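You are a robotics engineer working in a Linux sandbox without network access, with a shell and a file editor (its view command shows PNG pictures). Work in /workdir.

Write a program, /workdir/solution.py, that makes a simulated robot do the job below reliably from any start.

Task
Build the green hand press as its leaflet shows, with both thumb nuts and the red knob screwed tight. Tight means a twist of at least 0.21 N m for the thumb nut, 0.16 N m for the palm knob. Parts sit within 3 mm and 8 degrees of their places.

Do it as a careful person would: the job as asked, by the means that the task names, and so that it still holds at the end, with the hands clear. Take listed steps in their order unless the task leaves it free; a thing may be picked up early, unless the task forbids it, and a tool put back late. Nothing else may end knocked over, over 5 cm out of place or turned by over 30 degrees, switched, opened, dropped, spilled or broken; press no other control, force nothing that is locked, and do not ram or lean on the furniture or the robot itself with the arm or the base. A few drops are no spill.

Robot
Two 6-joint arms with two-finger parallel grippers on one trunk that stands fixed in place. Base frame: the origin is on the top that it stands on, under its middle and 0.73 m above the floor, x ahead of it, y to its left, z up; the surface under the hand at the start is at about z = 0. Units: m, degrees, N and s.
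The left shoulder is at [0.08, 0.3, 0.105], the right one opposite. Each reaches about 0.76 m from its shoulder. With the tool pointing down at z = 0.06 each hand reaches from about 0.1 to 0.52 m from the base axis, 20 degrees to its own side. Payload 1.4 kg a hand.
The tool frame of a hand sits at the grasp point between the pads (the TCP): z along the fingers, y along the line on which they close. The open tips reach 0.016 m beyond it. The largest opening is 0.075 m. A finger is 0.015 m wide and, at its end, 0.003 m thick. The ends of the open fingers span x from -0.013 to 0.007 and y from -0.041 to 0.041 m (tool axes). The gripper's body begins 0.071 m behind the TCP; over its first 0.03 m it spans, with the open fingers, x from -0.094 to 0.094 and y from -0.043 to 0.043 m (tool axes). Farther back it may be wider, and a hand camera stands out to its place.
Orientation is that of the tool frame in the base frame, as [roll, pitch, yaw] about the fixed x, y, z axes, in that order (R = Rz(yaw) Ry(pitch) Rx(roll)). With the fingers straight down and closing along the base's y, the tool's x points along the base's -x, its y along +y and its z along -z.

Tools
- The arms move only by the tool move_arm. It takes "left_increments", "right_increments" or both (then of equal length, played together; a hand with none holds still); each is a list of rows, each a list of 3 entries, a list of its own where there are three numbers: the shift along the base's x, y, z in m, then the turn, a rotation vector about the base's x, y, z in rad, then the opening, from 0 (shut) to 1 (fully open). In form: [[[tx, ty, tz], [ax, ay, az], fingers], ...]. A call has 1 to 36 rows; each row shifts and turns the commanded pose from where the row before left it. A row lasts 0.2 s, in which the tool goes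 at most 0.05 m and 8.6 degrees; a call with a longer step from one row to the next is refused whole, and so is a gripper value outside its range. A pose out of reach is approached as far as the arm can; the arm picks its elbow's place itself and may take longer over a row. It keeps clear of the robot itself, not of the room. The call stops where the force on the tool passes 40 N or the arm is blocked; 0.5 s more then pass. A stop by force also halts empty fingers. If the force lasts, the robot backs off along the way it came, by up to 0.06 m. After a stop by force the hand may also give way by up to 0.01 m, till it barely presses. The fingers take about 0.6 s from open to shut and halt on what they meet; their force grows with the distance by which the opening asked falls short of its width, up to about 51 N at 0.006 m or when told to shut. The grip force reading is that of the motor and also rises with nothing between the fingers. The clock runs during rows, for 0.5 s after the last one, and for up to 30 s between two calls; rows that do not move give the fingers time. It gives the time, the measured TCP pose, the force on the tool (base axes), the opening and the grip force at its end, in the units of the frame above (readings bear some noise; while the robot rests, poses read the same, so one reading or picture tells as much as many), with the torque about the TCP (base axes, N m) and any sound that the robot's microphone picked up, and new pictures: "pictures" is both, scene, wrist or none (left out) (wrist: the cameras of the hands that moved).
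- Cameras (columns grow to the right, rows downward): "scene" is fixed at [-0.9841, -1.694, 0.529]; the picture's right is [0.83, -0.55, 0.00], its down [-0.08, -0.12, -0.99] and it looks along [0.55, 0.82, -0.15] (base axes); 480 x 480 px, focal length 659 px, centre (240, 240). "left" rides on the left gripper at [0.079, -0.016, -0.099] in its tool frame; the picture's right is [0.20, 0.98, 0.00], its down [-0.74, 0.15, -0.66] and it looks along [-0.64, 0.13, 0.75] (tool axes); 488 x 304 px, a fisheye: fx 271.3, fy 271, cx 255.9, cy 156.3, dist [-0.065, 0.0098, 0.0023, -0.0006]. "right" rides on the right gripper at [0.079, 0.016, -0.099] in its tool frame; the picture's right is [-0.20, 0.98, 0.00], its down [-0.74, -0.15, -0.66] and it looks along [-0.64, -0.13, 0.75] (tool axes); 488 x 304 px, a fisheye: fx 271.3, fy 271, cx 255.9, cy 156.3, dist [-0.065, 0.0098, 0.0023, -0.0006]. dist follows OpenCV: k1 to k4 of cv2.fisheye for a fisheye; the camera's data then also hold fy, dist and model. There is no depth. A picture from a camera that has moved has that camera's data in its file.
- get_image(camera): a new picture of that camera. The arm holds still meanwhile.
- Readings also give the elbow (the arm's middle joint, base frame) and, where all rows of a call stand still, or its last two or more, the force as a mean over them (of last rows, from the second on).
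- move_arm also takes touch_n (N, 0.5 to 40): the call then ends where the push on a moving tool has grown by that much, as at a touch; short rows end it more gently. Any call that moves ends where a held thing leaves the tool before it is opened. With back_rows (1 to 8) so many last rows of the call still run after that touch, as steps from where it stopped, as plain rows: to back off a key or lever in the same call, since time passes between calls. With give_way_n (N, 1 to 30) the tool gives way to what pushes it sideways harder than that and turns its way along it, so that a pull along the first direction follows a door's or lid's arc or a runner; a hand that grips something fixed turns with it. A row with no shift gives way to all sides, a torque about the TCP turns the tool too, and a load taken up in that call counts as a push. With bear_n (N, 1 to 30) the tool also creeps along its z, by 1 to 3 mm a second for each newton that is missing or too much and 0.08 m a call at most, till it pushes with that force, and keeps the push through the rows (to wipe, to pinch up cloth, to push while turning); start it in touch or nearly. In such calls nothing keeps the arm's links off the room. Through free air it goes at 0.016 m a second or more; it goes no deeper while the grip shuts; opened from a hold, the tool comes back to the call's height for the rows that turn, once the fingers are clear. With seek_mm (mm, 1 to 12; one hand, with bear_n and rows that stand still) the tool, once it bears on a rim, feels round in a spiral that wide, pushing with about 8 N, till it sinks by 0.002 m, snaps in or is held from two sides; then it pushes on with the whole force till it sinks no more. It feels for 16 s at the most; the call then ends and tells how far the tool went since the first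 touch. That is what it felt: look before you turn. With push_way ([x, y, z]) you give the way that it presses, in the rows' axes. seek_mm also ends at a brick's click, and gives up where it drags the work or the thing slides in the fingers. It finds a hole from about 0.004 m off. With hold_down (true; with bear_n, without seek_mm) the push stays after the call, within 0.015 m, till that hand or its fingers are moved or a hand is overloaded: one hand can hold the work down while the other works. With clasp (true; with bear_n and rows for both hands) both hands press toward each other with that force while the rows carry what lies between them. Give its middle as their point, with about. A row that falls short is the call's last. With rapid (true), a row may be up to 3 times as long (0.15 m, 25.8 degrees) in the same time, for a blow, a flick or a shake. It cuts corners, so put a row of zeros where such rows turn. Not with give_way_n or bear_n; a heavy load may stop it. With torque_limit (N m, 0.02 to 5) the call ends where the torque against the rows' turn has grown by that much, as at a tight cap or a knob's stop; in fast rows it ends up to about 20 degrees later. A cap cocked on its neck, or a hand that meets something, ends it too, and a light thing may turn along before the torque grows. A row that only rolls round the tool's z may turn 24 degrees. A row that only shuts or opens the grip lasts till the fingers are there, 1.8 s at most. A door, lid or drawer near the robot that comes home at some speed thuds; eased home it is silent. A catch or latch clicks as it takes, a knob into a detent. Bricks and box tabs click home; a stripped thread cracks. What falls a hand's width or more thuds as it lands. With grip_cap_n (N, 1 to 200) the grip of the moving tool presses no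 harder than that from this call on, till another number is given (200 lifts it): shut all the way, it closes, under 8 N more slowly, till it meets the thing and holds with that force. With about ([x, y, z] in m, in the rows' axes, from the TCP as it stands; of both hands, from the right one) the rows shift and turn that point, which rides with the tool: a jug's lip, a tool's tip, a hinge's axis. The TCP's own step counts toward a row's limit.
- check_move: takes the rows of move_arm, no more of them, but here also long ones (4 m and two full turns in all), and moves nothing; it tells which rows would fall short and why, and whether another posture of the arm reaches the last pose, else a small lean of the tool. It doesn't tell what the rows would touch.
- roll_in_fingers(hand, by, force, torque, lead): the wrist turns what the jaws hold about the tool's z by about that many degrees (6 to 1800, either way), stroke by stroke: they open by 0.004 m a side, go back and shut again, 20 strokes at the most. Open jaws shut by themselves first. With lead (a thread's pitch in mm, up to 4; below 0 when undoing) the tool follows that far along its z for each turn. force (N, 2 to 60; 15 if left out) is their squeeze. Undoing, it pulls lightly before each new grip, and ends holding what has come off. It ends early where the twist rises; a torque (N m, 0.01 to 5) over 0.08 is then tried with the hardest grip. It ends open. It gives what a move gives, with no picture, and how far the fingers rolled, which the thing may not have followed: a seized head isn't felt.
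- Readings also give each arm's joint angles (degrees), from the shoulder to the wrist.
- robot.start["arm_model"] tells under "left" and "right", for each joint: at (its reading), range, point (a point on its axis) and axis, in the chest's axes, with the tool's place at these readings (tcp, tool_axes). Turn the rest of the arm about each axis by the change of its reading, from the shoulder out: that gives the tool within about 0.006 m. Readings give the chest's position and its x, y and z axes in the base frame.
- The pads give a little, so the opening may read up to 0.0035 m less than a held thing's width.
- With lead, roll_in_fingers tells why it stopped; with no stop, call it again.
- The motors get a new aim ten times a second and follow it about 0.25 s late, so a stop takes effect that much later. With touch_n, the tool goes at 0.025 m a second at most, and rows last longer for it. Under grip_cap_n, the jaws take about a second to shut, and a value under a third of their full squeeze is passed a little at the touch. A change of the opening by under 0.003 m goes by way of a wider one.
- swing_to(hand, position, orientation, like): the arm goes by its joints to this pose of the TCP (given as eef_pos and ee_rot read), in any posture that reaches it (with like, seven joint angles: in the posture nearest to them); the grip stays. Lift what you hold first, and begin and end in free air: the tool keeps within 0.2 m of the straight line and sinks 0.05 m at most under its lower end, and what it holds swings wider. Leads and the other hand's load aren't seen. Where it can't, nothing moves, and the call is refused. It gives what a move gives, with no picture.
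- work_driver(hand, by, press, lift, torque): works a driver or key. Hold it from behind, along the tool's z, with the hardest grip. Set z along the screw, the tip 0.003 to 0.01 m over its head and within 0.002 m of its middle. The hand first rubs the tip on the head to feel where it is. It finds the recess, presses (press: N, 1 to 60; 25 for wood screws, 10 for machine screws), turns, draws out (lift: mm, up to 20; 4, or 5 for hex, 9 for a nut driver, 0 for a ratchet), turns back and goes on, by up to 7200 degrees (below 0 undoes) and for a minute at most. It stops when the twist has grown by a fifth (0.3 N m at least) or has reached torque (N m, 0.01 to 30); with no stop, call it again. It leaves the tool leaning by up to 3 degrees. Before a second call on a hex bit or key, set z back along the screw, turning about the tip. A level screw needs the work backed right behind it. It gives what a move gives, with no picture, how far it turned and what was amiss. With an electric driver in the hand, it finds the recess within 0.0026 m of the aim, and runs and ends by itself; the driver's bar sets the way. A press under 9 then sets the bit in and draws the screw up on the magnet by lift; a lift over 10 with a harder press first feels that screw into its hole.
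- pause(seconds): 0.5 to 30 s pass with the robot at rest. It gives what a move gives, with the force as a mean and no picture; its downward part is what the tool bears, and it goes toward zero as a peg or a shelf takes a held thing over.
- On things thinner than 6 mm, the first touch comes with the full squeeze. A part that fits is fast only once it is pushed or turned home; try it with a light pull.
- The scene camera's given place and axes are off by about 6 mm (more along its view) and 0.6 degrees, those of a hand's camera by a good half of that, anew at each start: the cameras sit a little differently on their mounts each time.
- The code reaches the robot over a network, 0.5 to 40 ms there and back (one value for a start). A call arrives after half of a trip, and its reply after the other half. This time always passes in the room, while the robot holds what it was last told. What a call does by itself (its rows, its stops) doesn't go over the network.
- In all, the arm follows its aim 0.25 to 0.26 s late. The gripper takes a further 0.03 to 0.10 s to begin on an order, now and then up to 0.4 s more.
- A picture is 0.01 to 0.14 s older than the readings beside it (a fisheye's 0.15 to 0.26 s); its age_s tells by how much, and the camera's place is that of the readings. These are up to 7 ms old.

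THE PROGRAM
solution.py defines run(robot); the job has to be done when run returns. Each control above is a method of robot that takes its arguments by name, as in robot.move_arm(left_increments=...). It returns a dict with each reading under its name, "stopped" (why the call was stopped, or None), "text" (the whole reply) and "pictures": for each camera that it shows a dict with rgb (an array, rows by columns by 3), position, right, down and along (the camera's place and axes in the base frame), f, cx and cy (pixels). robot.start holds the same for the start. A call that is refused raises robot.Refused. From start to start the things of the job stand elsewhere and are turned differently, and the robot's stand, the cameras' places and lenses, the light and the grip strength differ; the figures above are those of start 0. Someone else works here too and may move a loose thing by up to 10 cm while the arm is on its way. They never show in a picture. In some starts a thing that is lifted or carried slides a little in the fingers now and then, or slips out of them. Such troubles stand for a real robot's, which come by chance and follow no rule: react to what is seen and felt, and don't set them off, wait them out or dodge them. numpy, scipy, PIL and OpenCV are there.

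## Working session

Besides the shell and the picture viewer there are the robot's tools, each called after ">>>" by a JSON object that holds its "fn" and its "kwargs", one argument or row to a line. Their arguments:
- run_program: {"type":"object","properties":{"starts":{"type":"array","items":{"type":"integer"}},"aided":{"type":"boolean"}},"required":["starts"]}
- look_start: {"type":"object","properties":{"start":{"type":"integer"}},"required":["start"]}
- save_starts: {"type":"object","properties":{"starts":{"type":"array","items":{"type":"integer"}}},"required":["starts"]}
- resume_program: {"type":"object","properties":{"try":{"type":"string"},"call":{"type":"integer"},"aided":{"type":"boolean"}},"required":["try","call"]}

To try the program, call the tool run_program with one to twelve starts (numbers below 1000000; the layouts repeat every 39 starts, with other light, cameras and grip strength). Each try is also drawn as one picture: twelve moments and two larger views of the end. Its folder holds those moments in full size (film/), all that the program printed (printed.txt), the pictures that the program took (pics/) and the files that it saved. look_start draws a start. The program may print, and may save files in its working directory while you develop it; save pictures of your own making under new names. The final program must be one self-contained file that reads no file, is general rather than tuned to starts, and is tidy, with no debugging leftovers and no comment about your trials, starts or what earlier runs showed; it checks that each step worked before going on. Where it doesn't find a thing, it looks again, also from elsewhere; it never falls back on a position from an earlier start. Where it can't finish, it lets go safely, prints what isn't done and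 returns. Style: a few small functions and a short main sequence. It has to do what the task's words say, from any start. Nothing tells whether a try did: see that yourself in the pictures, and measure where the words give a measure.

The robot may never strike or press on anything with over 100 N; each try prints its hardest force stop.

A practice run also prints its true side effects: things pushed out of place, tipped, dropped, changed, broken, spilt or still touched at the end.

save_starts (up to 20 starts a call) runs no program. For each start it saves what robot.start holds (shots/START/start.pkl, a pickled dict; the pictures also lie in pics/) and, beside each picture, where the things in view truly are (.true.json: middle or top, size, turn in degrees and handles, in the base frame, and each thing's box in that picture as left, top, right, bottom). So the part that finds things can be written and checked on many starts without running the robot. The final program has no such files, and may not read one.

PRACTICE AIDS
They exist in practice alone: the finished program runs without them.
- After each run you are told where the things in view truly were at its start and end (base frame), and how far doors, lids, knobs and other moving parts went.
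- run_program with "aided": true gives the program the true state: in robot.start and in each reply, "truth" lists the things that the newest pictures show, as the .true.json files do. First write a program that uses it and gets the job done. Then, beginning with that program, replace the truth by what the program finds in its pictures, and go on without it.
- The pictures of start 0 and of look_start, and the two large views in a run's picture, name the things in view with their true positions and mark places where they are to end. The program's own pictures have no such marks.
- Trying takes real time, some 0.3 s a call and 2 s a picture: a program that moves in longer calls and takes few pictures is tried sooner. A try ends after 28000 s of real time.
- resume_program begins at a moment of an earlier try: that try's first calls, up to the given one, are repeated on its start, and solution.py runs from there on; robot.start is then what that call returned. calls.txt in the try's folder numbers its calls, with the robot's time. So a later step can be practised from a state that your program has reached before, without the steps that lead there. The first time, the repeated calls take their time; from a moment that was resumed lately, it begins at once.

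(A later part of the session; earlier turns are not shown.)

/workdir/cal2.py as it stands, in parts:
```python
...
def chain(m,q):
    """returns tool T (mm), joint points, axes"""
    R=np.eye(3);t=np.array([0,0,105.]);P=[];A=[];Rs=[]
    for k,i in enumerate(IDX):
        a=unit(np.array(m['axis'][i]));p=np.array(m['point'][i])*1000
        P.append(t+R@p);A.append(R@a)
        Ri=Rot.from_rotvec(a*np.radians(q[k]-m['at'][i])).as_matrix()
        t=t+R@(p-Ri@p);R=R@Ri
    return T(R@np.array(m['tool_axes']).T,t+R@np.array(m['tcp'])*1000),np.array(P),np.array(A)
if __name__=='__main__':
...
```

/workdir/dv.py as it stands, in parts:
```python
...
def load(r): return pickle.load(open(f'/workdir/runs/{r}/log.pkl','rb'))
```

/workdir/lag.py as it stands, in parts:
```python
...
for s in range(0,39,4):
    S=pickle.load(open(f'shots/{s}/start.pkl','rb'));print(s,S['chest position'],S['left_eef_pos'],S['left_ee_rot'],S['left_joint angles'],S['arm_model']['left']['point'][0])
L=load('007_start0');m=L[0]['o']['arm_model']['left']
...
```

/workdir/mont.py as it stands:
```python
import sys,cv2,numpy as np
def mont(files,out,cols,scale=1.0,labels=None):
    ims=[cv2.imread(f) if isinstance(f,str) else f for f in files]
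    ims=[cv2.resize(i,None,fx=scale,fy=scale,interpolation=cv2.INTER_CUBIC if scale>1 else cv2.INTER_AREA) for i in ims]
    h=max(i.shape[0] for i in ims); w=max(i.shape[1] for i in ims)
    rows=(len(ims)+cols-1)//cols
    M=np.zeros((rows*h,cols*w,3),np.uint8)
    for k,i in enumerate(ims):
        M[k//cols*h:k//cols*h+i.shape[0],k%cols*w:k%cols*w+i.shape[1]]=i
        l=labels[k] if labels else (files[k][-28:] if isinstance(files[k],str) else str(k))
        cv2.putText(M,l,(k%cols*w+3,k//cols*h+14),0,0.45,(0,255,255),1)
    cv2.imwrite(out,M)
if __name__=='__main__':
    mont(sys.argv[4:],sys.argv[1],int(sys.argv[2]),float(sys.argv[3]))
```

View /workdir/tmp/m1.png

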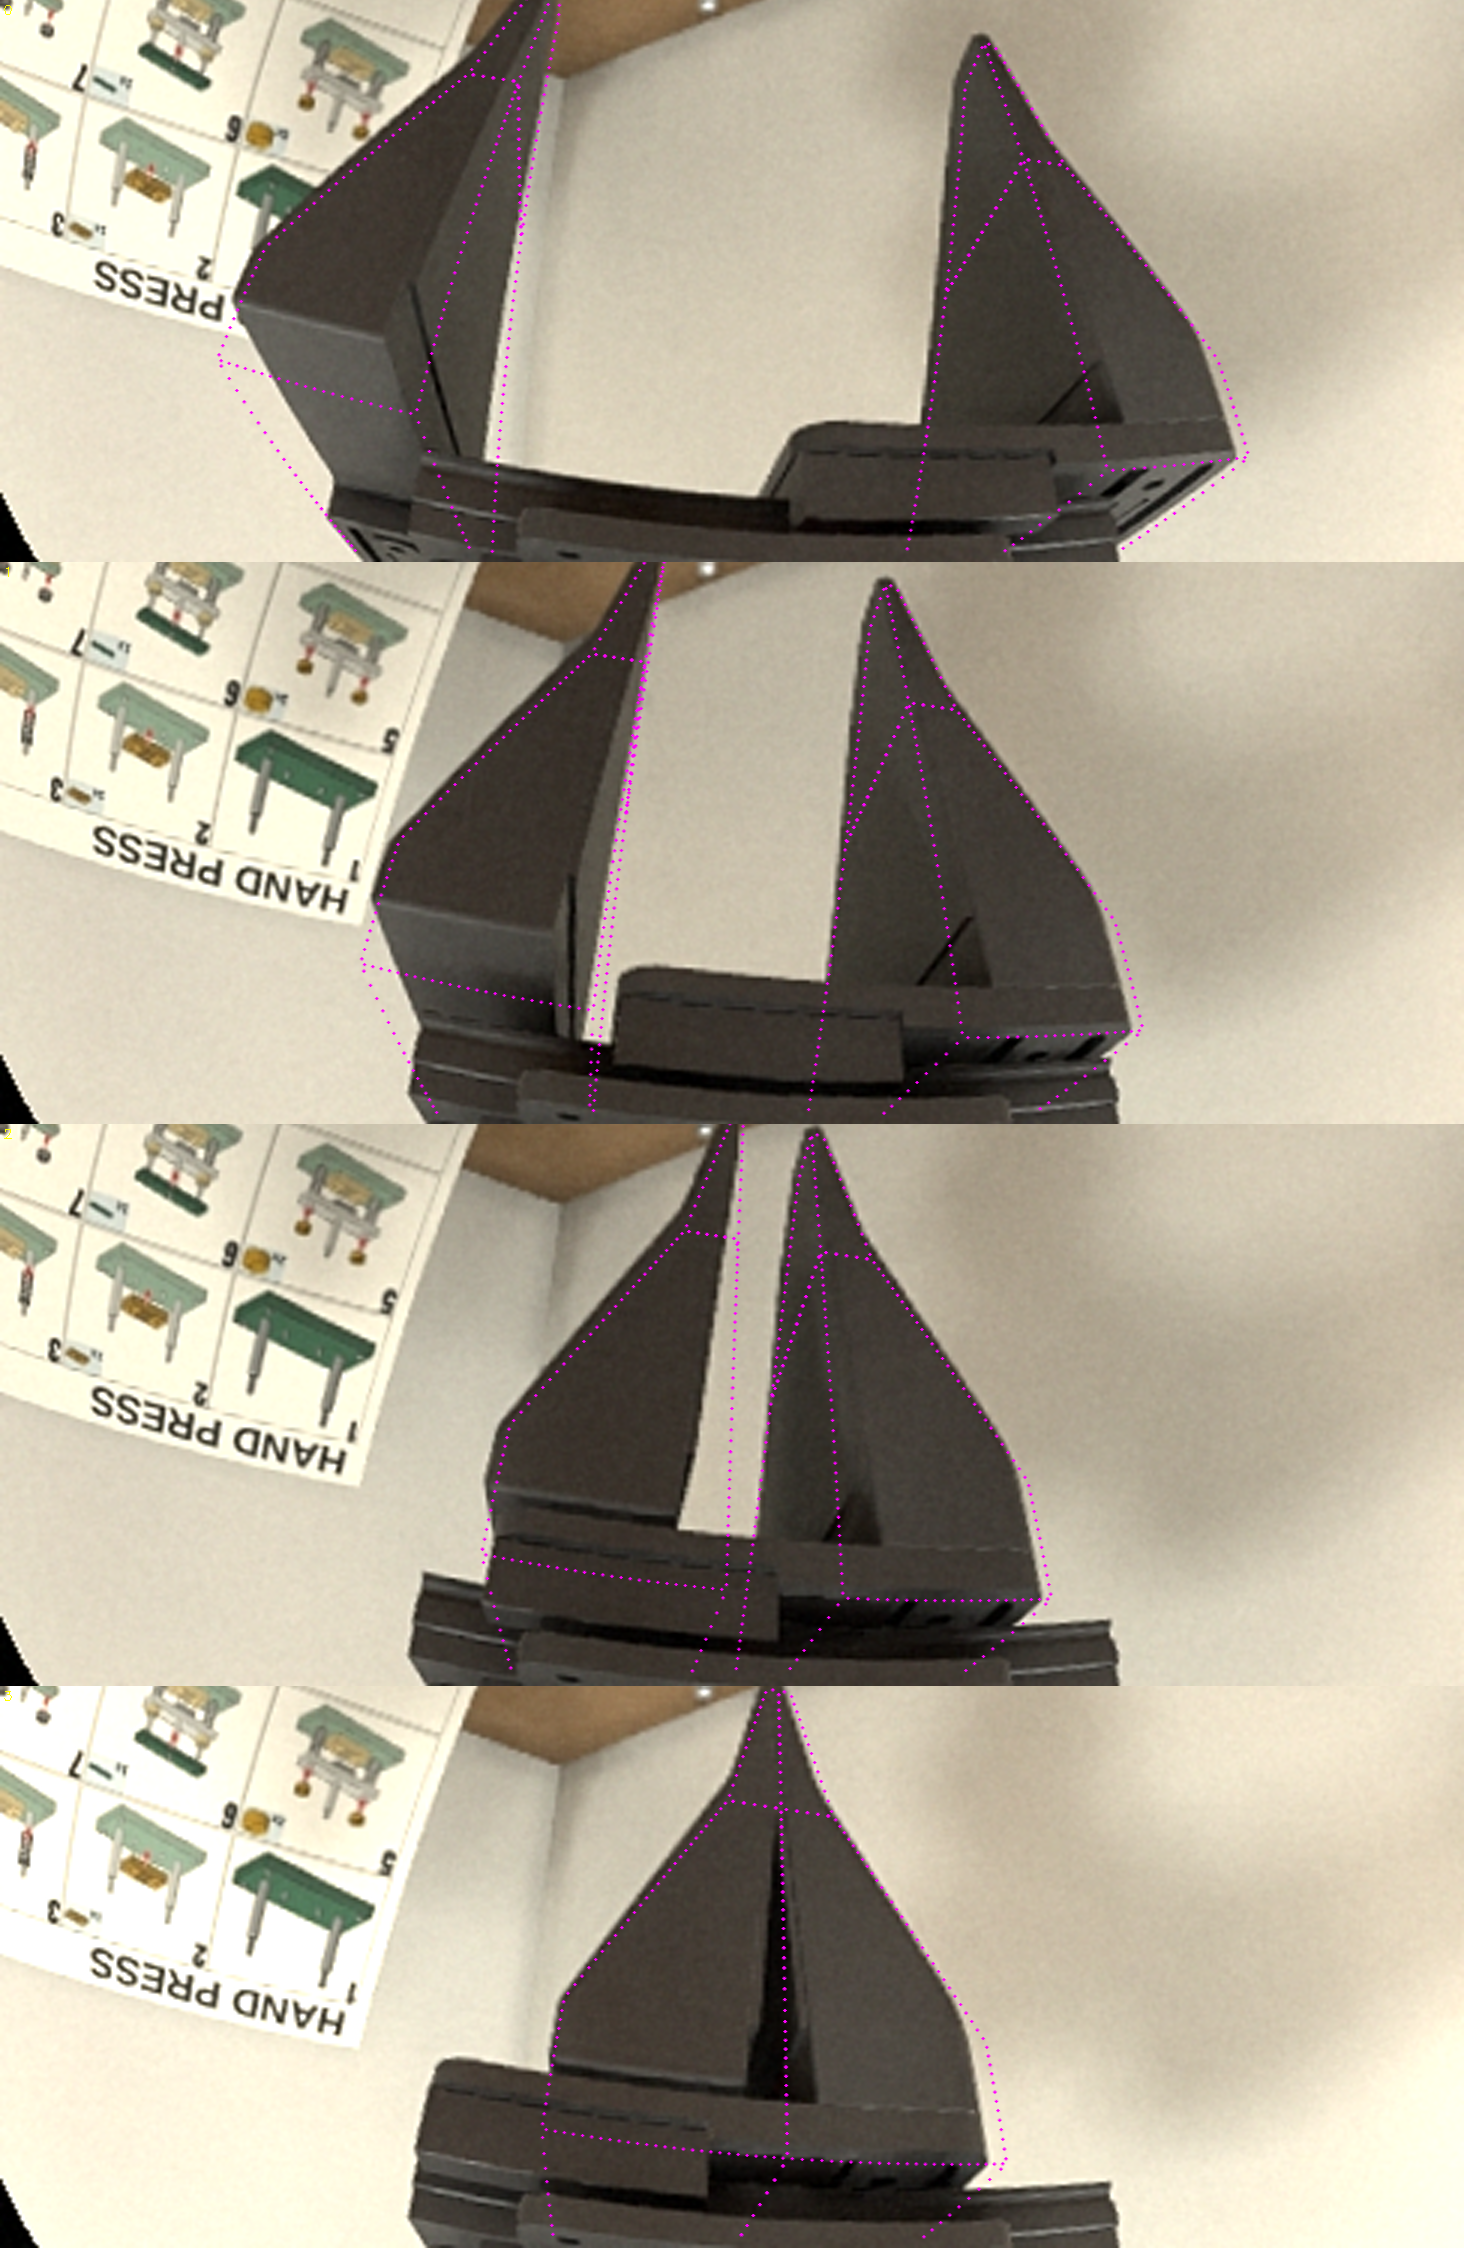

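```bash
cd /workdir && mkdir -p src && cat > src/10_geom.py <<'EOF'
"""Builds the hand press with the left hand, guided by its camera.

Lengths are in mm and angles in rad; poses are 4 x 4 matrices.
"""
import cv2
import numpy as np
from numpy.linalg import inv, norm
from scipy.optimize import least_squares
from scipy.spatial.transform import Rotation

DEG = np.pi / 180


class Trouble(Exception):
    """A step did not work."""


# ---------------------------------------------------------------- poses and solids

def frame(R=np.eye(3), p=(0, 0, 0)):
    M = np.zeros(np.broadcast_shapes(np.shape(R)[:-2], np.shape(p)[:-1]) + (4, 4))
    M[..., :3, :3], M[..., :3, 3], M[..., 3, 3] = R, p, 1
    return M


def turn(w):
    return Rotation.from_rotvec(np.reshape(w, (-1, 3))).as_matrix().reshape(np.shape(w)[:-1] + (3, 3))


def turn_of(M):
    return Rotation.from_matrix(M[..., :3, :3].reshape(-1, 3, 3)).as_rotvec().reshape(M.shape[:-2] + (3,))


def twist(x):
    return frame(turn(x[..., 3:]), x[..., :3])


def untwist(M):
    return np.concatenate([M[..., :3, 3], turn_of(M)], -1)


def at(x=0, y=0, z=0, yaw=0):
    return frame(turn([0, 0, yaw]), (x, y, z))


def apply(M, points):
    return points @ np.swapaxes(M[..., :3, :3], -1, -2) + M[..., None, :3, 3]


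def unit(v):
    return v / (norm(v, axis=-1, keepdims=True) + 1e-12)


def pointing(yaw, pitch=0, roll=0):
    """Tool axes: fingers down, camera looking along yaw, tips swung that way by pitch."""
    return Rotation.from_euler('ZYX', [yaw, -pitch, roll]).as_matrix() @ np.diag([-1., 1, -1])


class Solid:
    """A convex body lofted through rings of corners, lowest first; one ring alone is a rim."""

    def __init__(self, rings, tint=(0, 0, 0)):
        V = np.array(rings, float)
        W = np.roll(V, -1, 1)
        up = np.broadcast_to([0, 0, 1.], V[:1].shape)
        side = unit(np.cross(W[1:] - V[:-1], V[1:] - W[:-1]))
        faces = np.concatenate([-up if len(V) > 1 else up, side, up])

        def join(*arrays):
            return np.concatenate([a.reshape(-1, 3) for a in arrays])
        self.tint, self.rim, self.corners = tint, len(V) == 1, join(V)
        self.starts, self.ends = join(V, V[:-1]), join(W, V[1:])
        self.beside = join(faces[:-1], np.roll(side, 1, 1)), join(faces[1:], side)
        self.sharp = ((self.beside[0] * self.beside[1]).sum(1) < 0.6) | self.rim
        self.normals = join(side, -up[:, 0], up[:, 0])
        self.offsets = (self.normals * join(V[:-1], V[0, 0], V[-1, 0])).sum(1)

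    def hides(self, points, eye, margin):
        if self.rim:
            return np.zeros(len(points), bool)
        f = points @ self.normals.T - self.offsets - margin
        g = eye @ self.normals.T - self.offsets - margin
        with np.errstate(all='ignore'):
            t = f / (f - g)
        enters = np.where(f > 0, np.where(g > 0, 2, t), 0).max(1)
        leaves = np.where((g > 0) & (f <= 0), t, 1).min(1)
        return enters < leaves


def rod(x, y, profile, tint=(0, 0, 0), sides=24):
    """profile: (height, radius) pairs."""
    a = np.arange(sides) * 2 * np.pi / sides
    return Solid([np.c_[x + r * np.cos(a), y + r * np.sin(a), z + 0 * a] for z, r in profile], tint)


def box(a, b, profile, tint=(0, 0, 0)):
    """Half sizes a and b; profile: (height, inset) pairs."""
    return Solid([[(i * (a - c), j * (b - c), z) for i, j in ((1, 1), (-1, 1), (-1, -1), (1, -1))]
                  for z, c in profile], tint)


def slab(x0, x1, y0, y1, z0, z1):
    return Solid([[(x1, y1, z), (x0, y1, z), (x0, y0, z), (x1, y0, z)] for z in (z0, z1)])


def distance(bodies, points):
    """How far each point is from the nearest of the (solids, pose) bodies."""
    nearest = np.full(points.shape[:-1], 1e3, np.float32)
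    for solids, pose in bodies:
        local = apply(inv(pose), points).astype(np.float32)
        for s in solids:
            if not s.rim:
                beyond = np.tensordot(s.normals.astype(np.float32), local, (1, -1)).T - s.offsets.astype(np.float32)
                nearest = np.minimum(nearest, beyond.max(-1).T)
    return nearest

EOF
cat > src/20_kin.py <<'EOF'

# ---------------------------------------------------------------- the arm's geometry

class Chain:
    """Kinematics of one arm; joint angles may come in batches."""

    def __init__(self, start, side):
        model = start['arm_model'][side]
        self.live = [i for i, axis in enumerate(model['axis']) if any(axis)]
        chest = frame(np.transpose(start['chest axes']), np.multiply(start['chest position'], 1000))
        self.points = apply(chest, np.array(model['point'])[self.live] * 1000)
        self.axes = unit(np.array(model['axis'])[self.live]) @ chest[:3, :3].T
        self.home = np.array(model['at'])[self.live] * DEG
        self.low, self.high = np.array(model['range'])[self.live].T * DEG
        self.home_tool = chest @ frame(np.transpose(model['tool_axes']), np.multiply(model['tcp'], 1000))

    def links(self, q):
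        """Joint points, joint axes and the tool's pose."""
        M, points, axes = np.eye(4), [], []
        for k, (p, a) in enumerate(zip(self.points, self.axes)):
            R = turn(a * (q[..., k, None] - self.home[k]))
            M = M @ frame(R, p - R @ p)
            points.append(M[..., :3, :3] @ p + M[..., :3, 3])
            axes.append(M[..., :3, :3] @ a)
        return np.stack(points, -2), np.stack(axes, -2), M @ self.home_tool

    def tool(self, q):
        return self.links(q)[2]

    def guess(self, goal):
        """A posture from which solve converges."""
        x, y = np.moveaxis(goal[..., :2, 3] - self.points[0, :2], -1, 0)
        q = np.broadcast_to(self.home, x.shape + (6,)).copy()
        q[..., 0] = -np.arctan2(y, x)
        heading = np.arctan2(-goal[..., 0, 1], goal[..., 1, 1])
        q[..., 5] = (heading + q[..., 0] + np.pi) % (2 * np.pi) - np.pi
        return q

    def solve(self, goal, q, low, high, tip=np.zeros(3)):
        """Joint angles for a tool pose, and the angle and length by which they miss it.

        At a joint's limit the tool leans, and the tip (in tool axes) keeps its place.
        """
        for _ in range(12):
            q = np.clip(q, low, high)
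            points, axes, tool = self.links(q)
            here = tool[..., :3, :3] @ tip + tool[..., :3, 3]
            miss = np.concatenate([goal[..., :3, :3] @ tip + goal[..., :3, 3] - here,
                                   20 * turn_of(goal @ inv(tool))], -1)
            J = np.concatenate([np.cross(axes, here[..., None, :] - points), 20 * axes], -1)
            step = np.linalg.solve(J @ np.swapaxes(J, -1, -2) + 0.1 * np.eye(6), J @ miss[..., None])[..., 0]
            J = J * ~(((q >= high) & (step > 0)) | ((q <= low) & (step < 0)))[..., None]
            step = np.linalg.solve(J @ np.swapaxes(J, -1, -2) + 0.1 * np.eye(6), J @ miss[..., None])[..., 0]
            q = q + step / np.maximum(1, abs(step).max(-1, keepdims=True) / 0.4)
        return np.clip(q, low, high), norm(miss[..., 3:], axis=-1) / 20, norm(miss[..., :3], axis=-1)


def hand_balls(gap, side):
    """Balls (x, y, z, radius) that cover the hand, in tool axes."""
    finger = [(14, 2, (5, -1)), (3, 3.5, (3, -4, -10)), (-10, 4.5, (2, -6, -13, -20)),
              (-24, 6.5, (0, -10, -20, -29)), (-40, 10, (-3, -20, -38)), (-56, 12, (-5, -30, -55, -80))]
    balls = [(x, s * (gap / 2 + r), z, r) for z, r, xs in finger for x in xs for s in (1, -1)]
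    balls += [(x, y, -76, 16) for x in (-6, -30, -54, -78) for y in (-30, -10, 10, 30)]
    balls += [(-44, 0, z, 31) for z in (-110, -145, -180)]
    y = -16 if side == 'left' else 16
    balls += [(-15 + 100 * t, y * t, -115 + 10 * t, 8) for t in (.15, .3, .45, .6, .75)] + [(85, y, -105, 18)]
    return np.array(balls, float)


def arm_balls(points, axes):
    """Centres and radii of balls that cover the upper arm, the forearm and the wrist."""
    t = np.linspace(0, 1, 6)[:, None]
    shoulder, elbow, wrist, cross = (points[..., k, None, :] for k in (1, 2, 3, 4))
    centres = [shoulder + t * (elbow - shoulder), elbow + t[1:] * (wrist - elbow), cross + 18 * axes[..., 4, None, :]]
    return np.concatenate(centres, -2), np.array([48, 46, 36, 36, 48, 54, 44, 36, 36, 36, 44, 44.])

EOF
cat > build.sh <<'EOF'
#!/bin/bash
# build.sh [dev main]  -> solution.py ; core.py = importable core
cd /workdir
cat src/[1-8]*.py > core.py
if [ -n "$1" ]; then cat core.py dev/log.py $1 > solution.py; else cat core.py src/9*.py > solution.py; fi
python3 -m py_compile solution.py
EOF
chmod +x build.sh; mkdir -p dev; touch dev/log.py; cat src/[1-8]*.py > core.py
export OMP_NUM_THREADS=1; cat > t1.py <<'EOF'
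from core import *
import pickle,time
np.set_printoptions(precision=2,suppress=True,linewidth=200)
S=pickle.load(open('shots/0/start.pkl','rb'));c=Chain(S,'left')
print(S['arm_model']['right']);print({k:v for k,v in S['pictures']['left'].items() if k!='rgb'})
rs=np.random.RandomState(0)
q=rs.uniform(np.array([-60,-40,20,20,60,-115])*DEG,np.array([80,80,140,88,120,115])*DEG,(2000,6))
Tl=c.tool(q);k=(Tl[:,2,3]>0)&(Tl[:,2,3]<250)&(Tl[:,2,2]<-.7)&(norm(Tl[:,:2,3]-[60,300],axis=1)>80);q=q[k];Tl=Tl[k]
t=time.time();q2,a,d=c.solve(Tl,c.guess(Tl),c.low,c.high);print(len(q),time.time()-t,(a>1e-3).sum(),(d>.1).sum(),(abs(q2-q).max(1)>.01).sum())
print(q[d>.1][:10]/DEG)
t=time.time()
G=frame(pointing(0),(350,200,190));q2,a,d=c.solve(G,c.guess(G),c.low,c.high);print(q2/DEG,a/DEG,d,time.time()-t)
EOF
python3 t1.py
```

```text
{'at': [0.24, 24.83, 0.0, 72.91, 81.78, 89.52, 0.74], 'range': [[-148.0, 173.0], [-88.0, 118.0], [0.0, 0.0], [2.0, 175.0], [-88.0, 88.0], [2.0, 178.0], [-118.0, 118.0]], 'point': [[0.06, -0.3, -0.0409], [0.08, -0.2999, 0.0], [0.08, -0.2999, 0.0], [0.1908, -0.2994, 0.2396], [0.4417, -0.2984, 0.2661], [0.4818, -0.2983, 0.1924], [0.4426, -0.2981, 0.1568]], 'axis': [[0.0, 0.0, 1.0], [-0.0041, 1.0, 0.0], [0.0, 0.0, 0.0], [-0.0041, 1.0, 0.0], [-0.0041, 1.0, 0.0], [-1.0, -0.0041, -0.0085], [0.0084, 0.0083, -0.9999]], 'slides': [False, False, False, False, False, False, False], 'tcp': [0.3997, -0.2966, 0.0254], 'tool_axes': [[-0.9999, 0.0088, -0.0084], [0.0087, 0.9999, 0.0084], [0.0084, 0.0083, -0.9999]]}
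{'position': array([0.32, 0.28, 0.23]), 'right': array([-0.21,  0.98, -0.01]), 'down': array([0.73, 0.17, 0.66]), 'along': array([ 0.65,  0.13, -0.75]), 'f': 271.3, 'cx': 255.9, 'cy': 156.3, 'fy': 271.0, 'dist': array([-0.07,  0.01,  0.  , -0.  ]), 'model': 'fisheye', 'age_s': 0.227}
517 0.05590105056762695 0 0 0
[]
[16.56 14.55 72.59 88.   89.77 16.65] 4.86939690895477 0.1326768635769362 0.0073680877685546875
```

```bash
cd /workdir && python3 - <<'EOF'
s=open('src/20_kin.py').read()
s=s.replace("""        self.axes = unit(np.array(model['axis'])[self.live]) @ chest[:3, :3].T
        self.home = np.array(model['at'])[self.live] * DEG
        self.low, self.high = np.array(model['range'])[self.live].T * DEG
""","""        axes = unit(np.array(model['axis'])[live])
        sense = np.sign(axes.sum(1))                    # the two arms count some joints in opposite ways
        self.axes = axes * sense[:, None] @ chest[:3, :3].T
        self.home = np.array(model['at'])[live] * sense * DEG
        self.low, self.high = np.sort(np.array(model['range'])[live].T * sense * DEG, axis=0)
""").replace("self.live","live")
s=s.replace("q[..., 0] = -np.arctan2(y, x)","q[..., 0] = np.arctan2(y, x)").replace("(heading + q[..., 0] + np.pi)","(heading - q[..., 0] + np.pi)")
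open('src/20_kin.py','w').write(s)
EOF
cat > src/30_view.py <<'EOF'

# ---------------------------------------------------------------- pictures and model fitting

def hand_solids(gap):
    """What the camera sees of the hand, in tool axes."""
    def ring(z, back, thickness, s):
        y0, y1 = sorted((s * gap / 2, s * (gap / 2 + thickness)))
        return [(7, y1, z), (back, y1, z), (back, y0, z), (7, y0, z)]
    sections = [(-66, -69, 24), (-50, -56, 24), (-14, -27, 7.5), (16, -3, 2)]
    fingers = [Solid([ring(*c, s) for c in part]) for s in (1, -1) for part in (sections[:3], sections[2:])]
    return fingers + [slab(-94, 7, -50, 50, -90, -58)]


class Lens:
    def __init__(self, picture):
        self.focal, self.centre = np.array([picture['f'], picture['fy']]), np.array([picture['cx'], picture['cy']])
        self.bend, self.size = np.array(picture['dist'], float), np.array(picture['rgb'].shape[1::-1])

    def project(self, points):
        r = np.hypot(points[..., 0], points[..., 1])
        t = np.minimum(np.arctan2(r, points[..., 2]), 1.5)
        scale = t * np.polyval(np.r_[self.bend[::-1], 1], t * t) / np.maximum(r, 1e-9)
        return self.centre + self.focal * scale[..., None] * points[..., :2]

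    def shows(self, pixels, border=4):
        return ((pixels > border) & (pixels < self.size - 1 - border)).all(-1)


def camera_pose(picture):
    axes = Rotation.from_matrix(np.transpose([picture['right'], picture['down'], picture['along']]))
    return frame(axes.as_matrix(), np.multiply(picture['position'], 1000))

EOF
cat src/[1-8]*.py > core.py; export OMP_NUM_THREADS=1; cat > surv0.py <<'EOF'
from core import *
import pickle,time
np.set_printoptions(precision=0,suppress=True,linewidth=200)
S=pickle.load(open('shots/0/start.pkl','rb'));c=Chain(S,'left');lens=Lens(S['pictures']['left'])
mount=inv(c.home_tool)@camera_pose(S['pictures']['left'])
rs=np.random.RandomState(0)
q=rs.uniform(np.array([-70,-70,30,20,30,-112])*DEG,np.array([15,40,140,85,150,112])*DEG,(60000,6))
P,A,Tl=c.links(q);hb=hand_balls(0,'left');H=apply(Tl,hb[:,:3]);AB,ar=arm_balls(P,A)
al=np.concatenate([H,AB],1);r=np.r_[hb[:,3],ar]
cam=Tl@mount
ok=((al[...,1]+r).max(1)<385)&((H[...,2]-hb[:,3]).min(1)>175)&((al[...,0]+r).max(1)<480)&(cam[:,2,3]<430)&(cam[:,2,2]<-.6)&((al[...,1]-r).min(1)>-120)&((al[...,0]-r).min(1)>-170)
ok&=(norm(H[:,:,None]-AB[:,None,:8],axis=-1)-hb[:,3,None]-ar[:8]).min((1,2))>30 if 0 else ok
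k=np.nonzero(ok)[0][:3000];print(ok.sum())
X,Y=np.meshgrid(np.arange(60,621,20),np.arange(-260,801,20),indexing='ij');G=np.stack([X,Y,X*0],-1).reshape(-1,3).astype(float)
rr=np.hypot(G[:,0]-60,G[:,1]-300);G=G[(rr>75)&(rr<660)];wt=np.where((G[:,0]<520)&(G[:,1]<600),1,.3)
hs=hand_solids(0);V=[];K=[]
for i in k:
    if (norm(H[i,:,None]-AB[i,None,:7],axis=-1)-hb[:,3,None]-ar[:7]).min()<30: continue
    Q=apply(inv(cam[i]),G);v=lens.shows(lens.project(Q),22)
    L=apply(inv(Tl[i]),G)
    for s in hs: v&=~s.hides(L,mount[:3,3],5)
    e=cam[i,:3,3];d=unit(G-e)
    for b,rb in list(zip(AB[i,:7],ar[:7]))+[(np.array([60,300,40]),50)]:
        t=d@(b-e);v&=~((t>0)&(t<norm(G-e,axis=1))&(norm(e+d*t[:,None]-b,axis=1)<rb+8))
    dist=norm(Q,axis=1);px=dist/271/np.sqrt(-d[:,2])
    V.append(v*np.clip((3.4-px)/1.8,0,1));K.append(i)
V=np.array(V);print(V.shape)
def score(sel):
    s=np.sort(V[sel],0);return ((s[-1]+.5*s[-2])*wt).sum()
for n in(5,6,8):
    sel=list(rs.randint(len(V),size=n))
    for it in range(6):
        for j in range(n):
            s=np.sort(V[sel[:j]+sel[j+1:]],0);a,b=s[-1],s[-2]
            sel[j]=int(((np.maximum(V,a)+.5*np.maximum(np.minimum(V,a),b))*wt).sum(1).argmax())
    s=np.sort(V[sel],0);print(n,score(sel)/wt.sum()/1.5,(s[-1]==0).sum(),(s[-2]==0).sum())
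    for j in sorted(sel,key=lambda j:q[K[j],5]):i=K[j];print(q[i]/DEG,cam[i,:3,3],cam[i,:3,2]*100,Tl[i,:3,3])
    print(G[s[-1]==0][:,:2].T)
EOF
time python3 surv0.py
```

```text
738
(738, 1451)
5 0.7510766033543285 156 582
[ -27.    7.   97.   84.  135. -111.] [410. 271. 328.] [-18.  17. -97.] [389. 296. 204.]
[-52.  -6.  85.  78. 113. -93.] [323. 191. 388.] [  4. -55. -84.] [331. 123. 280.]
[-26.  -9. 106.  84. 146. -77.] [279. 328. 380.] [ 36.  14. -92.] [327. 351. 263.]
[-46. -12. 101.  82.  78.  27.] [ 88. 151. 290.] [ 62. -29. -73.] [165. 115. 194.]
[-18. -15. 120.  58.  37. 109.] [276. 105. 347.] [-13. -24. -96.] [259.  71. 225.]
[[  60.   60.   60.   60.   60.   60.   80.   80.   80.   80.  100.  100.  100.  120.  120.  120.  120.  140.  140.  160.  160.  160.  180.  180.  180.  200.  220.  220.  240.  240.  240.  240.
   260.  260.  260.  260.  260.  280.  280.  280.  280.  280.  280.  300.  300.  300.  300.  300.  300.  300.  300.  320.  320.  320.  320.  320.  320.  320.  320.  340.  340.  340.  340.  340.
   340.  340.  340.  360.  360.  360.  360.  360.  360.  360.  360.  380.  380.  380.  380.  380.  380.  380.  380.  400.  400.  400.  400.  400.  400.  400.  400.  420.  420.  420.  420.  420.
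   420.  420.  420.  440.  440.  440.  440.  440.  440.  440.  440.  460.  460.  460.  460.  460.  460.  460.  460.  480.  480.  480.  480.  480.  480.  480.  480.  500.  500.  500.  500.  500.
   500.  500.  520.  520.  520.  520.  520.  520.  540.  540.  540.  540.  540.  560.  560.  560.  560.  580.  580.  580.  620.  620.  620.  620.  620.  620.  620.  620.]
 [-260.  720.  740.  760.  780.  800.  740.  760.  780.  800.  760.  780.  800.  100.  760.  780.  800.  780.  800.  320.  780.  800.  320.  340.  800.  800.  780.  800.  740.  760.  780.  800.
   720.  740.  760.  780.  800.  700.  720.  740.  760.  780.  800.  660.  680.  700.  720.  740.  760.  780.  800.  660.  680.  700.  720.  740.  760.  780.  800.  660.  680.  700.  720.  740.
   760.  780.  800.  660.  680.  700.  720.  740.  760.  780.  800.  660.  680.  700.  720.  740.  760.  780.  800.  660.  680.  700.  720.  740.  760.  780.  800.  660.  680.  700.  720.  740.
   760.  780.  800.  660.  680.  700.  720.  740.  760.  780.  800.  660.  680.  700.  720.  740.  760.  780.  800.  660.  680.  700.  720.  740.  760.  780.  800.  660.  680.  700.  720.  740.
   760.  780.  660.  680.  700.  720.  740.  760.  660.  680.  700.  720.  740.  660.  680.  700.  720.  660.  680.  700.   60.   80.  100.  120.  140.  160.  180.  200.]]
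6 0.8120041073740302 144 457
[ -27.    7.   97.   84.  135. -111.] [410. 271. 328.] [-18.  17. -97.] [389. 296. 204.]
[-57.  -3.  94.  75. 116. -93.] [320. 157. 348.] [ -3. -41. -91.] [319. 106. 230.]
[-26.  -9. 106.  84. 146. -77.] [279. 328. 380.] [ 36.  14. -92.] [327. 351. 263.]
[-46. -12. 101.  82.  78.  27.] [ 88. 151. 290.] [ 62. -29. -73.] [165. 115. 194.]
[ -2.  -5. 109.  68.  43.  92.] [330. 159. 338.] [ -3. -11. -99.] [326. 141. 211.]
[-35.  12.  82.  79.  38.  99.] [283. -10. 394.] [-21. -12. -97.] [253. -28. 271.]
[[ 60.  60.  60.  60.  60.  80.  80.  80.  80. 100. 100. 100. 120. 120. 120. 140. 140. 160. 160. 180. 180. 200. 220. 220. 240. 240. 240. 240. 260. 260. 260. 260. 260. 280. 280. 280. 280. 280. 280.
  300. 300. 300. 300. 300. 300. 300. 300. 320. 320. 320. 320. 320. 320. 320. 320. 340. 340. 340. 340. 340. 340. 340. 340. 360. 360. 360. 360. 360. 360. 360. 360. 380. 380. 380. 380. 380. 380. 380.
  380. 400. 400. 400. 400. 400. 400. 400. 400. 420. 420. 420. 420. 420. 420. 420. 420. 440. 440. 440. 440. 440. 440. 440. 440. 460. 460. 460. 460. 460. 460. 460. 460. 480. 480. 480. 480. 480. 480.
  480. 480. 500. 500. 500. 500. 500. 500. 500. 520. 520. 520. 520. 520. 520. 540. 540. 540. 540. 540. 560. 560. 560. 560. 580. 580. 580.]
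 [720. 740. 760. 780. 800. 740. 760. 780. 800. 760. 780. 800. 760. 780. 800. 780. 800. 780. 800. 340. 800. 800. 780. 800. 740. 760. 780. 800. 720. 740. 760. 780. 800. 700. 720. 740. 760. 780. 800.
  660. 680. 700. 720. 740. 760. 780. 800. 660. 680. 700. 720. 740. 760. 780. 800. 660. 680. 700. 720. 740. 760. 780. 800. 660. 680. 700. 720. 740. 760. 780. 800. 660. 680. 700. 720. 740. 760. 780.
  800. 660. 680. 700. 720. 740. 760. 780. 800. 660. 680. 700. 720. 740. 760. 780. 800. 660. 680. 700. 720. 740. 760. 780. 800. 660. 680. 700. 720. 740. 760. 780. 800. 660. 680. 700. 720. 740. 760.
  780. 800. 660. 680. 700. 720. 740. 760. 780. 660. 680. 700. 720. 740. 760. 660. 680. 700. 720. 740. 660. 680. 700. 720. 660. 680. 700.]]
8 0.8710906691236026 193 225
[-57.  16.  86.  80. 142. -92.] [349.  89. 348.] [ 21.   5. -98.] [379.  97. 224.]
[-26.  -9. 106.  84. 146. -77.] [279. 328. 380.] [ 36.  14. -92.] [327. 351. 263.]
[-26.  -9. 106.  84. 146. -77.] [279. 328. 380.] [ 36.  14. -92.] [327. 351. 263.]
[-19.  -5.  93.  83. 111. -53.] [258. 344. 319.] [ 55. -33. -77.] [328. 305. 219.]
[  2. -23. 112.  78.  51.  73.] [221. 169. 359.] [ 27.   5. -96.] [255. 171. 236.]
[-6.  4. 98. 82. 46. 94.] [356. 132. 338.] [-25.  -4. -97.] [325. 123. 215.]
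[-35.  12.  82.  79.  38.  99.] [283. -10. 394.] [-21. -12. -97.] [253. -28. 271.]
[-37. -10. 111.  62.  38. 110.] [218.  28. 365.] [-22. -16. -96.] [189.   5. 243.]
[[ 60.  60.  60.  60.  60.  60.  80.  80.  80.  80.  80.  80. 100. 100. 100. 100. 100. 100. 120. 120. 120. 120. 120. 120. 120. 140. 140. 140. 140. 140. 140. 140. 160. 160. 160. 160. 160. 160. 160.
  180. 180. 180. 180. 180. 180. 180. 200. 200. 200. 200. 200. 200. 200. 220. 220. 220. 220. 220. 220. 220. 220. 240. 240. 240. 240. 240. 240. 240. 240. 260. 260. 260. 260. 260. 260. 260. 260. 280.
  280. 280. 280. 280. 280. 280. 280. 300. 300. 300. 300. 300. 300. 300. 300. 320. 320. 320. 320. 320. 320. 320. 320. 340. 340. 340. 340. 340. 340. 340. 340. 360. 360. 360. 360. 360. 360. 360. 360.
  380. 380. 380. 380. 380. 380. 380. 380. 400. 400. 400. 400. 400. 400. 400. 400. 420. 420. 420. 420. 420. 420. 420. 420. 440. 440. 440. 440. 440. 440. 440. 440. 460. 460. 460. 460. 460. 460. 460.
  460. 460. 460. 480. 480. 480. 480. 480. 480. 480. 480. 480. 500. 500. 500. 500. 500. 500. 500. 520. 520. 520. 520. 520. 520. 540. 540. 540. 540. 540. 560. 560. 560. 560. 580. 580. 580.]
 [700. 720. 740. 760. 780. 800. 700. 720. 740. 760. 780. 800. 700. 720. 740. 760. 780. 800. 680. 700. 720. 740. 760. 780. 800. 680. 700. 720. 740. 760. 780. 800. 680. 700. 720. 740. 760. 780. 800.
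  680. 700. 720. 740. 760. 780. 800. 680. 700. 720. 740. 760. 780. 800. 660. 680. 700. 720. 740. 760. 780. 800. 660. 680. 700. 720. 740. 760. 780. 800. 660. 680. 700. 720. 740. 760. 780. 800. 660.
  680. 700. 720. 740. 760. 780. 800. 660. 680. 700. 720. 740. 760. 780. 800. 660. 680. 700. 720. 740. 760. 780. 800. 660. 680. 700. 720. 740. 760. 780. 800. 660. 680. 700. 720. 740. 760. 780. 800.
  660. 680. 700. 720. 740. 760. 780. 800. 660. 680. 700. 720. 740. 760. 780. 800. 660. 680. 700. 720. 740. 760. 780. 800. 660. 680. 700. 720. 740. 760. 780. 800. 440. 460. 660. 680. 700. 720. 740.
  760. 780. 800. 440. 660. 680. 700. 720. 740. 760. 780. 800. 660. 680. 700. 720. 740. 760. 780. 660. 680. 700. 720. 740. 760. 660. 680. 700. 720. 740. 660. 680. 700. 720. 660. 680. 700.]]
real	0m4.312s
user	0m3.874s
sys	0m0.436s
```

```bash
cd /workdir && python3 - <<'EOF'
s=open('src/10_geom.py').read()
i=s.index('def distance(')
s=s[:i]+'''def distance(bodies, points, far=90):
    """How far each point is from the nearest of the (solids, pose) bodies, up to far."""
    flat = points.reshape(-1, 3)
    nearest = np.full(len(flat), float(far))
    for solids, pose in bodies:
        corners = apply(pose, np.concatenate([s.corners for s in solids]))
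        near = ((flat > corners.min(0) - far) & (flat < corners.max(0) + far)).all(1)
        local = apply(inv(pose), flat[near])
        for s in solids:
            if not s.rim and near.any():
                nearest[near] = np.minimum(nearest[near], (s.normals @ local.T - s.offsets[:, None]).max(0))
    return nearest.reshape(points.shape[:-1])

'''
open('src/10_geom.py','w').write(s)
EOF
cat >> src/30_view.py <<'EOF'

class View:
    """One picture of a hand camera, with the joint readings that go with it."""

    def __init__(self, arm, picture):
        self.arm, self.lens, self.rgb = arm, Lens(picture), picture['rgb']
        self.image = cv2.GaussianBlur(self.rgb.astype(np.float32), (0, 0), 0.6)
        self.readings = arm.readings_for(camera_pose(picture) @ inv(arm.given_mount))
        self.gap = arm.gap

    @property
    def pose(self):
        return self.arm.chain.tool(self.readings + self.arm.offsets) @ self.arm.mount

EOF
cat > src/50_arm.py <<'EOF'

# ---------------------------------------------------------------- moving an arm

TUCKED = np.array([0, -30, 105, 70, 0, 0]) * DEG     # high over the table; the wrist's swing is from its home


class Arm:
    """One arm. Its joint angles q are the readings plus the offsets found by calibration."""

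    def __init__(self, robot, side, room):
        self.robot, self.side, self.room = robot, side, room
        self.chain = Chain(robot.start, side)
        self.offsets, self.readings = np.zeros(6), self.chain.home
        self.aim = self.note(robot.start)
        self.mount = self.given_mount = inv(self.aim) @ camera_pose(robot.start['pictures'][side])
        self.opening, self.load = 75., None

    @property
    def q(self):
        return self.readings + self.offsets

    @property
    def tool(self):
        return self.chain.tool(self.q)

    def readings_for(self, pose):
        return self.chain.solve(pose, self.readings, self.chain.low - 0.1, self.chain.high + 0.1)[0]

    def note(self, reply):
        """Takes in a reply; returns the tool's pose as read."""
        axes = Rotation.from_euler('xyz', reply[self.side + '_ee_rot'], degrees=True).as_matrix()
        pose = frame(axes, np.multiply(reply[self.side + '_eef_pos'], 1000))
        self.reply, self.readings = reply, self.readings_for(pose)
        self.gap, self.force = reply[self.side + '_finger_gap'] * 1000, np.array(reply[self.side + '_force'])
        return pose

    def look(self):
        self.note(self.robot.pause(seconds=0.5))
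        return View(self, self.robot.get_image(camera=self.side)['pictures'][self.side])

    def solve(self, goal, q=None, tip=np.zeros(3)):
        spare = np.array([3, 3, 6, 0.3, 5, 2]) * DEG
        low, high = self.chain.low + self.offsets + spare, self.chain.high + self.offsets - spare
        q = self.chain.guess(goal) if q is None else np.broadcast_to(q, goal.shape[:-2] + (6,))
        return self.chain.solve(goal, q, low, high, tip)

    def outline(self):
        """Boxes round the hand and the limbs, for the other arm to keep clear of."""
        points, axes, tool = self.chain.links(self.q)
        hand = hand_balls(self.gap, self.side)
        limbs, radii = arm_balls(points, axes)
        groups = (apply(tool, hand[:, :3]), hand[:, 3:]), (limbs[:6], radii[:6, None]), (limbs[6:], radii[6:, None])
        return [slab(*np.c_[(c - r).min(0), (c + r).max(0)].ravel()) for c, r in groups]

    def clearance(self, q, bodies, gap=None, load=None):
        """The least room between the arm in posture q, with its load's points, and the bodies or itself."""
        points, axes, tool = self.chain.links(q)
        hand = hand_balls(self.opening if gap is None else gap, self.side)
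        if load is not None:
            hand = np.r_[hand, np.c_[load, np.full(len(load), 2)]]
        centres, (limbs, radii) = apply(tool, hand[:, :3]), arm_balls(points, axes)
        room = distance(bodies, np.concatenate([centres, limbs[..., 2:, :]], -2)) - np.r_[hand[:, 3], radii[2:]]
        own = norm(centres[..., None, :] - limbs[..., None, :8, :], axis=-1) - hand[:, 3:] - radii[:8]
        return np.minimum(room.min(-1), own.min((-1, -2)))

    def follow(self, path, stride=35, nudge=False, **options):
        """Moves along a path of postures; returns why it stopped early, or None.

        A nudge shifts the aim by the path's steps, which keeps the lag that friction leaves.
        """
        poses = self.chain.tool(path)
        steps = np.maximum(norm(np.diff(poses[:, :3, 3], axis=0), axis=1),
                           280 * norm(turn_of(poses[1:] @ inv(poses[:-1])), axis=1))
        way = np.r_[0, np.cumsum(steps + 1e-6)]
        marks = np.linspace(0, way[-1], int(way[-1] / stride) + 2)
        poses = self.chain.tool(np.transpose([np.interp(marks, way, joint) for joint in path.T]) - self.offsets)
        if not nudge:
            poses[0] = self.aim
        shifts, turns = np.diff(poses[:, :3, 3], axis=0), turn_of(poses[1:] @ inv(poses[:-1]))
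        for i in range(0, len(shifts), 36):
            stop = self.send(shifts[i:i + 36], turns[i:i + 36], **options)
            if stop:
                return stop

    def send(self, shifts, turns, **options):
        rows = [[(s / 1000).tolist(), w.tolist(), self.opening / 75] for s, w in zip(shifts, turns)]
        reply = self.robot.move_arm(**{self.side + '_increments': rows}, pictures='none', **options)
        reached = self.note(reply)
        stop = reply['stopped'] or next((key for key in reply if 'out of reach' in key), None)
        for s, w in zip(shifts, turns):
            self.aim = frame(turn(w) @ self.aim[:3, :3], self.aim[:3, 3] + s)
        if stop:
            self.aim = reached
        return stop

    def straight(self, goal, tip=np.zeros(3), **options):
        """Moves the tool along a line."""
        here, t = self.tool, np.linspace(0, 1, 25)[:, None]
        axes = turn(t * turn_of(goal @ inv(here))) @ here[:3, :3]
        tips = (1 - t) * apply(here, tip[None]) + t * apply(goal, tip[None])
        return self.follow(self.solve(frame(axes, tips - axes @ tip), self.q, tip)[0], **options)

    def grip(self, opening, **options):
        self.opening = opening
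        self.send(np.zeros((2, 3)), np.zeros((2, 3)), **options)

    def tucked(self, q):
        return TUCKED + [q[0], 0, 0, 0, self.chain.home[4], q[5]]

    def travel(self, goal):
        """Goes to a posture through free air, over a way point near each end."""
        bodies, rng = self.room.bodies(self), np.random.default_rng(0)
        load = self.load.points() if self.load else None
        need = min(18, self.clearance(np.array([self.q, goal]), bodies, load=load).min() - 1.5)

        def line(a, b):
            return np.linspace(a, b, int(abs(b - a).max() / (1.5 * DEG)) + 2)

        def free(a, b):
            return self.clearance(line(a, b), bodies, load=load).min() > need

        def exits(q):
            ways = [q + u * (self.tucked(q) - q + rng.normal(0, 15 * DEG, 6) * (k % 2))
                    for k, u in enumerate(np.linspace(0.05, 1, 24))]
            inside = [w for w in ways if (self.chain.low < w - self.offsets).all() and (w - self.offsets < self.chain.high).all()]
            return [q] + [w for w in inside if free(q, w)]

        routes = [(self.q, goal)]
        if not free(self.q, goal):
            arrivals = exits(goal)
            routes = [(self.q, a, b, goal) for a in exits(self.q) for b in arrivals]
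            routes.sort(key=lambda r: norm(np.diff(r, axis=0) * [1, 1, 1, .6, .5, .3], axis=1).sum())
            routes = (r for r in routes if free(r[1], r[2]))
        route = next(iter(routes), None)
        if route is None:
            raise Trouble('no free way for the arm')
        for a, b in zip(route, route[1:]):
            stop = abs(b - a).max() > 1e-6 and self.follow(line(a, b))
            if stop:
                raise Trouble(f'the arm was stopped on its way: {stop}')

EOF
cat > dev/log.py <<'EOF'

# ---- dev logging
import pickle
LOG=[]
class Rec:
    def __init__(s,robot): s.r=robot;s.start=robot.start;s.Refused=robot.Refused;s.tag='';LOG.append(dict(tag='start',call='start',k={},o=robot.start))
    def __getattr__(s,name):
        def f(**k):
            o=getattr(s.r,name)(**k);LOG.append(dict(tag=s.tag,call=name,k=k,o=o));return o
        return f
def save(): pickle.dump(LOG,open('log.pkl','wb'))
np.set_printoptions(precision=2,suppress=True,linewidth=200)
EOF
cat > dev/survey.py <<'EOF'
SURVEY=np.array([(-26,-9,106,84,146,-77),(-27,7,97,84,135,-111),(-52,-6,85,78,113,-93),(-46,-12,101,82,78,27),(-35,12,82,79,38,99),(-2,-5,109,68,43,92),(-10,-15,100,70,85,90)])*DEG
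class Room0:
    def bodies(s,arm): return [([slab(-500,1000,400,900,0,900),slab(-500,1000,-900,900,-100,100)],np.eye(4)),([Solid([[(700,900,z),(x,900,z),(x,-900,z),(700,-900,z)] for z,x in((0,450),(280,640))])],np.eye(4))]
def run(robot):
    robot=Rec(robot);L=Arm(robot,'left',Room0())
    try:
        L.straight(frame(pointing(0,15*DEG),(350,300,190)))
        for g in(45,20,0): L.grip(g);L.look()
        for q in SURVEY:
            L.travel(q);robot.tag='survey';L.look();robot.tag=''
    finally: save()
EOF
./build.sh dev/survey.py
```

```text
(no output)
```

>>> {"fn": "run_program", "kwargs": {
  "starts": [0,6],
  "aided": true
}}

```text
start 0: the program ran to its end; ended at 34 s after 31 calls; force stops 0; side effects: none; picture: runs/008_start0/film.png
truly, at the start (base frame, m): brass die middle [0.153, 0.435, 0.008], turned 164.0 degrees; press ram middle [0.458, 0.271, 0.045], turned -135.0 degrees; press bridge middle [0.276, 0.117, 0.006], turned 113.0 degrees; return spring middle [0.346, 0.337, 0.025], turned -163.0 degrees; stop collar middle [0.358, 0.431, 0.006], turned -30.0 degrees; return spring middle [0.234, 0.295, 0.025], turned -34.0 degrees; stop collar middle [0.169, 0.057, 0.006], turned -99.0 degrees; thumb nut middle [0.4, -0.001, 0.007], turned 97.0 degrees; thumb nut middle [0.182, 0.202, 0.007], turned 47.0 degrees; palm knob middle [0.334, -0.071, 0.015], turned 162.0 degrees; separator drum middle [0.455, -0.254, 0.031], turned -86.0 degrees; orange rotor middle [0.273, -0.262, 0.013], turned -70.0 degrees; rotor nut middle [0.243, -0.357, 0.007], turned 90.0 degrees; catch cup middle [0.468, -0.482, 0.028], turned 90.0 degrees; hand press leaflet middle [0.632, 0.188, 0.133], turned -90.0 degrees; gate rest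 middle [0.238, -0.452, 0.007], turned 0.0 degrees
truly, at the end (base frame, m): brass die middle [0.153, 0.435, 0.008], turned 164.0 degrees; press ram middle [0.458, 0.271, 0.045], turned -135.0 degrees; press bridge middle [0.276, 0.117, 0.006], turned 113.0 degrees; return spring middle [0.346, 0.337, 0.025], turned -163.0 degrees; return spring middle [0.234, 0.295, 0.025], turned -34.0 degrees; stop collar middle [0.169, 0.057, 0.006], turned -99.0 degrees; thumb nut middle [0.4, -0.001, 0.007], turned 97.0 degrees; thumb nut middle [0.182, 0.202, 0.007], turned 47.0 degrees; palm knob middle [0.334, -0.071, 0.015], turned 162.0 degrees; separator drum middle [0.455, -0.254, 0.031], turned -86.0 degrees; orange rotor middle [0.273, -0.262, 0.013], turned -70.0 degrees; rotor nut middle [0.243, -0.357, 0.007], turned 90.0 degrees; catch cup middle [0.468, -0.482, 0.028], turned 90.0 degrees; gate rest middle [0.238, -0.452, 0.007], turned 0.0 degrees; spring separator leaflet middle [0.632, -0.422, 0.133], turned -90.0 degrees; feed hopper middle [0.398, -0.587, 0.023], turned 90.0 degrees

start 6: the program ran to its end; ended at 34 s after 31 calls; force stops 0; side effects: none; picture: runs/008_start6/film.png
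truly, at the start (base frame, m): brass die middle [0.102, 0.586, 0.008], turned 26.0 degrees; press ram middle [0.408, 0.417, 0.045], turned -87.0 degrees; press bridge middle [0.233, 0.201, 0.006], turned 155.0 degrees; return spring middle [0.473, 0.761, 0.025], turned -144.0 degrees; stop collar middle [0.237, 0.592, 0.006], turned 136.0 degrees; return spring middle [0.34, 0.592, 0.025], turned 26.0 degrees; stop collar middle [0.284, 0.549, 0.006], turned -172.0 degrees; thumb nut middle [0.346, 0.312, 0.007], turned 145.0 degrees; thumb nut middle [0.262, 0.387, 0.007], turned 138.0 degrees; palm knob middle [0.283, 0.317, 0.015], turned -138.0 degrees; feed hopper middle [0.398, -0.287, 0.023], turned 90.0 degrees; catch cup middle [0.468, -0.182, 0.028], turned 90.0 degrees; hand press leaflet middle [0.586, 0.398, 0.133], turned -97.0 degrees; gate rest middle [0.238, -0.152, 0.007], turned 0.0 degrees; separator drum middle [0.455, 0.046, 0.031], turned -86.0 degrees; spring separator leaflet middle [0.632, -0.122, 0.133], turned -90.0 degrees
truly, at the end (base frame, m): brass die middle [0.102, 0.586, 0.008], turned 26.0 degrees; press ram middle [0.408, 0.417, 0.045], turned -87.0 degrees; press bridge middle [0.233, 0.201, 0.006], turned 155.0 degrees; return spring middle [0.473, 0.761, 0.025], turned -144.0 degrees; stop collar middle [0.237, 0.592, 0.006], turned 136.0 degrees; return spring middle [0.34, 0.592, 0.025], turned 26.0 degrees; stop collar middle [0.284, 0.549, 0.006], turned -172.0 degrees; thumb nut middle [0.346, 0.312, 0.007], turned 145.0 degrees; thumb nut middle [0.262, 0.387, 0.007], turned 138.0 degrees; palm knob middle [0.283, 0.317, 0.015], turned -138.0 degrees; feed hopper middle [0.398, -0.287, 0.023], turned 90.0 degrees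; catch cup middle [0.468, -0.182, 0.028], turned 90.0 degrees; gate rest middle [0.238, -0.152, 0.007], turned 0.0 degrees; separator drum middle [0.455, 0.046, 0.031], turned -86.0 degrees; orange rotor middle [0.273, 0.038, 0.013], turned -70.0 degrees; spring separator leaflet middle [0.632, -0.122, 0.133], turned -90.0 degrees
```

```bash
cd /workdir && export OMP_NUM_THREADS=1 && cat > dv2.py <<'EOF'
import pickle,cv2,numpy as np
from mont import mont
np.set_printoptions(precision=2,suppress=True,linewidth=200)
def load(r): return pickle.load(open(f'/workdir/runs/{r}/log.pkl','rb'))
def pics(L,side='left'): return [(i,e['o']['pictures'][side]) for i,e in enumerate(L) if side in (e['o'].get('pictures') or {})]
EOF
python3 - <<'EOF'
from dv2 import *
ims=[]
for r in('008_start0','008_start6'):
    L=load(r);P=pics(L);ims+=[p['rgb'][:,:,::-1] for i,p in P[:1]+P[4:]]
print(L[P[-1][0]]['o'].keys(), L[P[-1][0]]['o']['text'][:600])
mont(ims,'tmp/m1.png',4)
EOF
```

```text
dict_keys(['stopped', 'text', 'taken', 'truth', 'pictures']) taken
```

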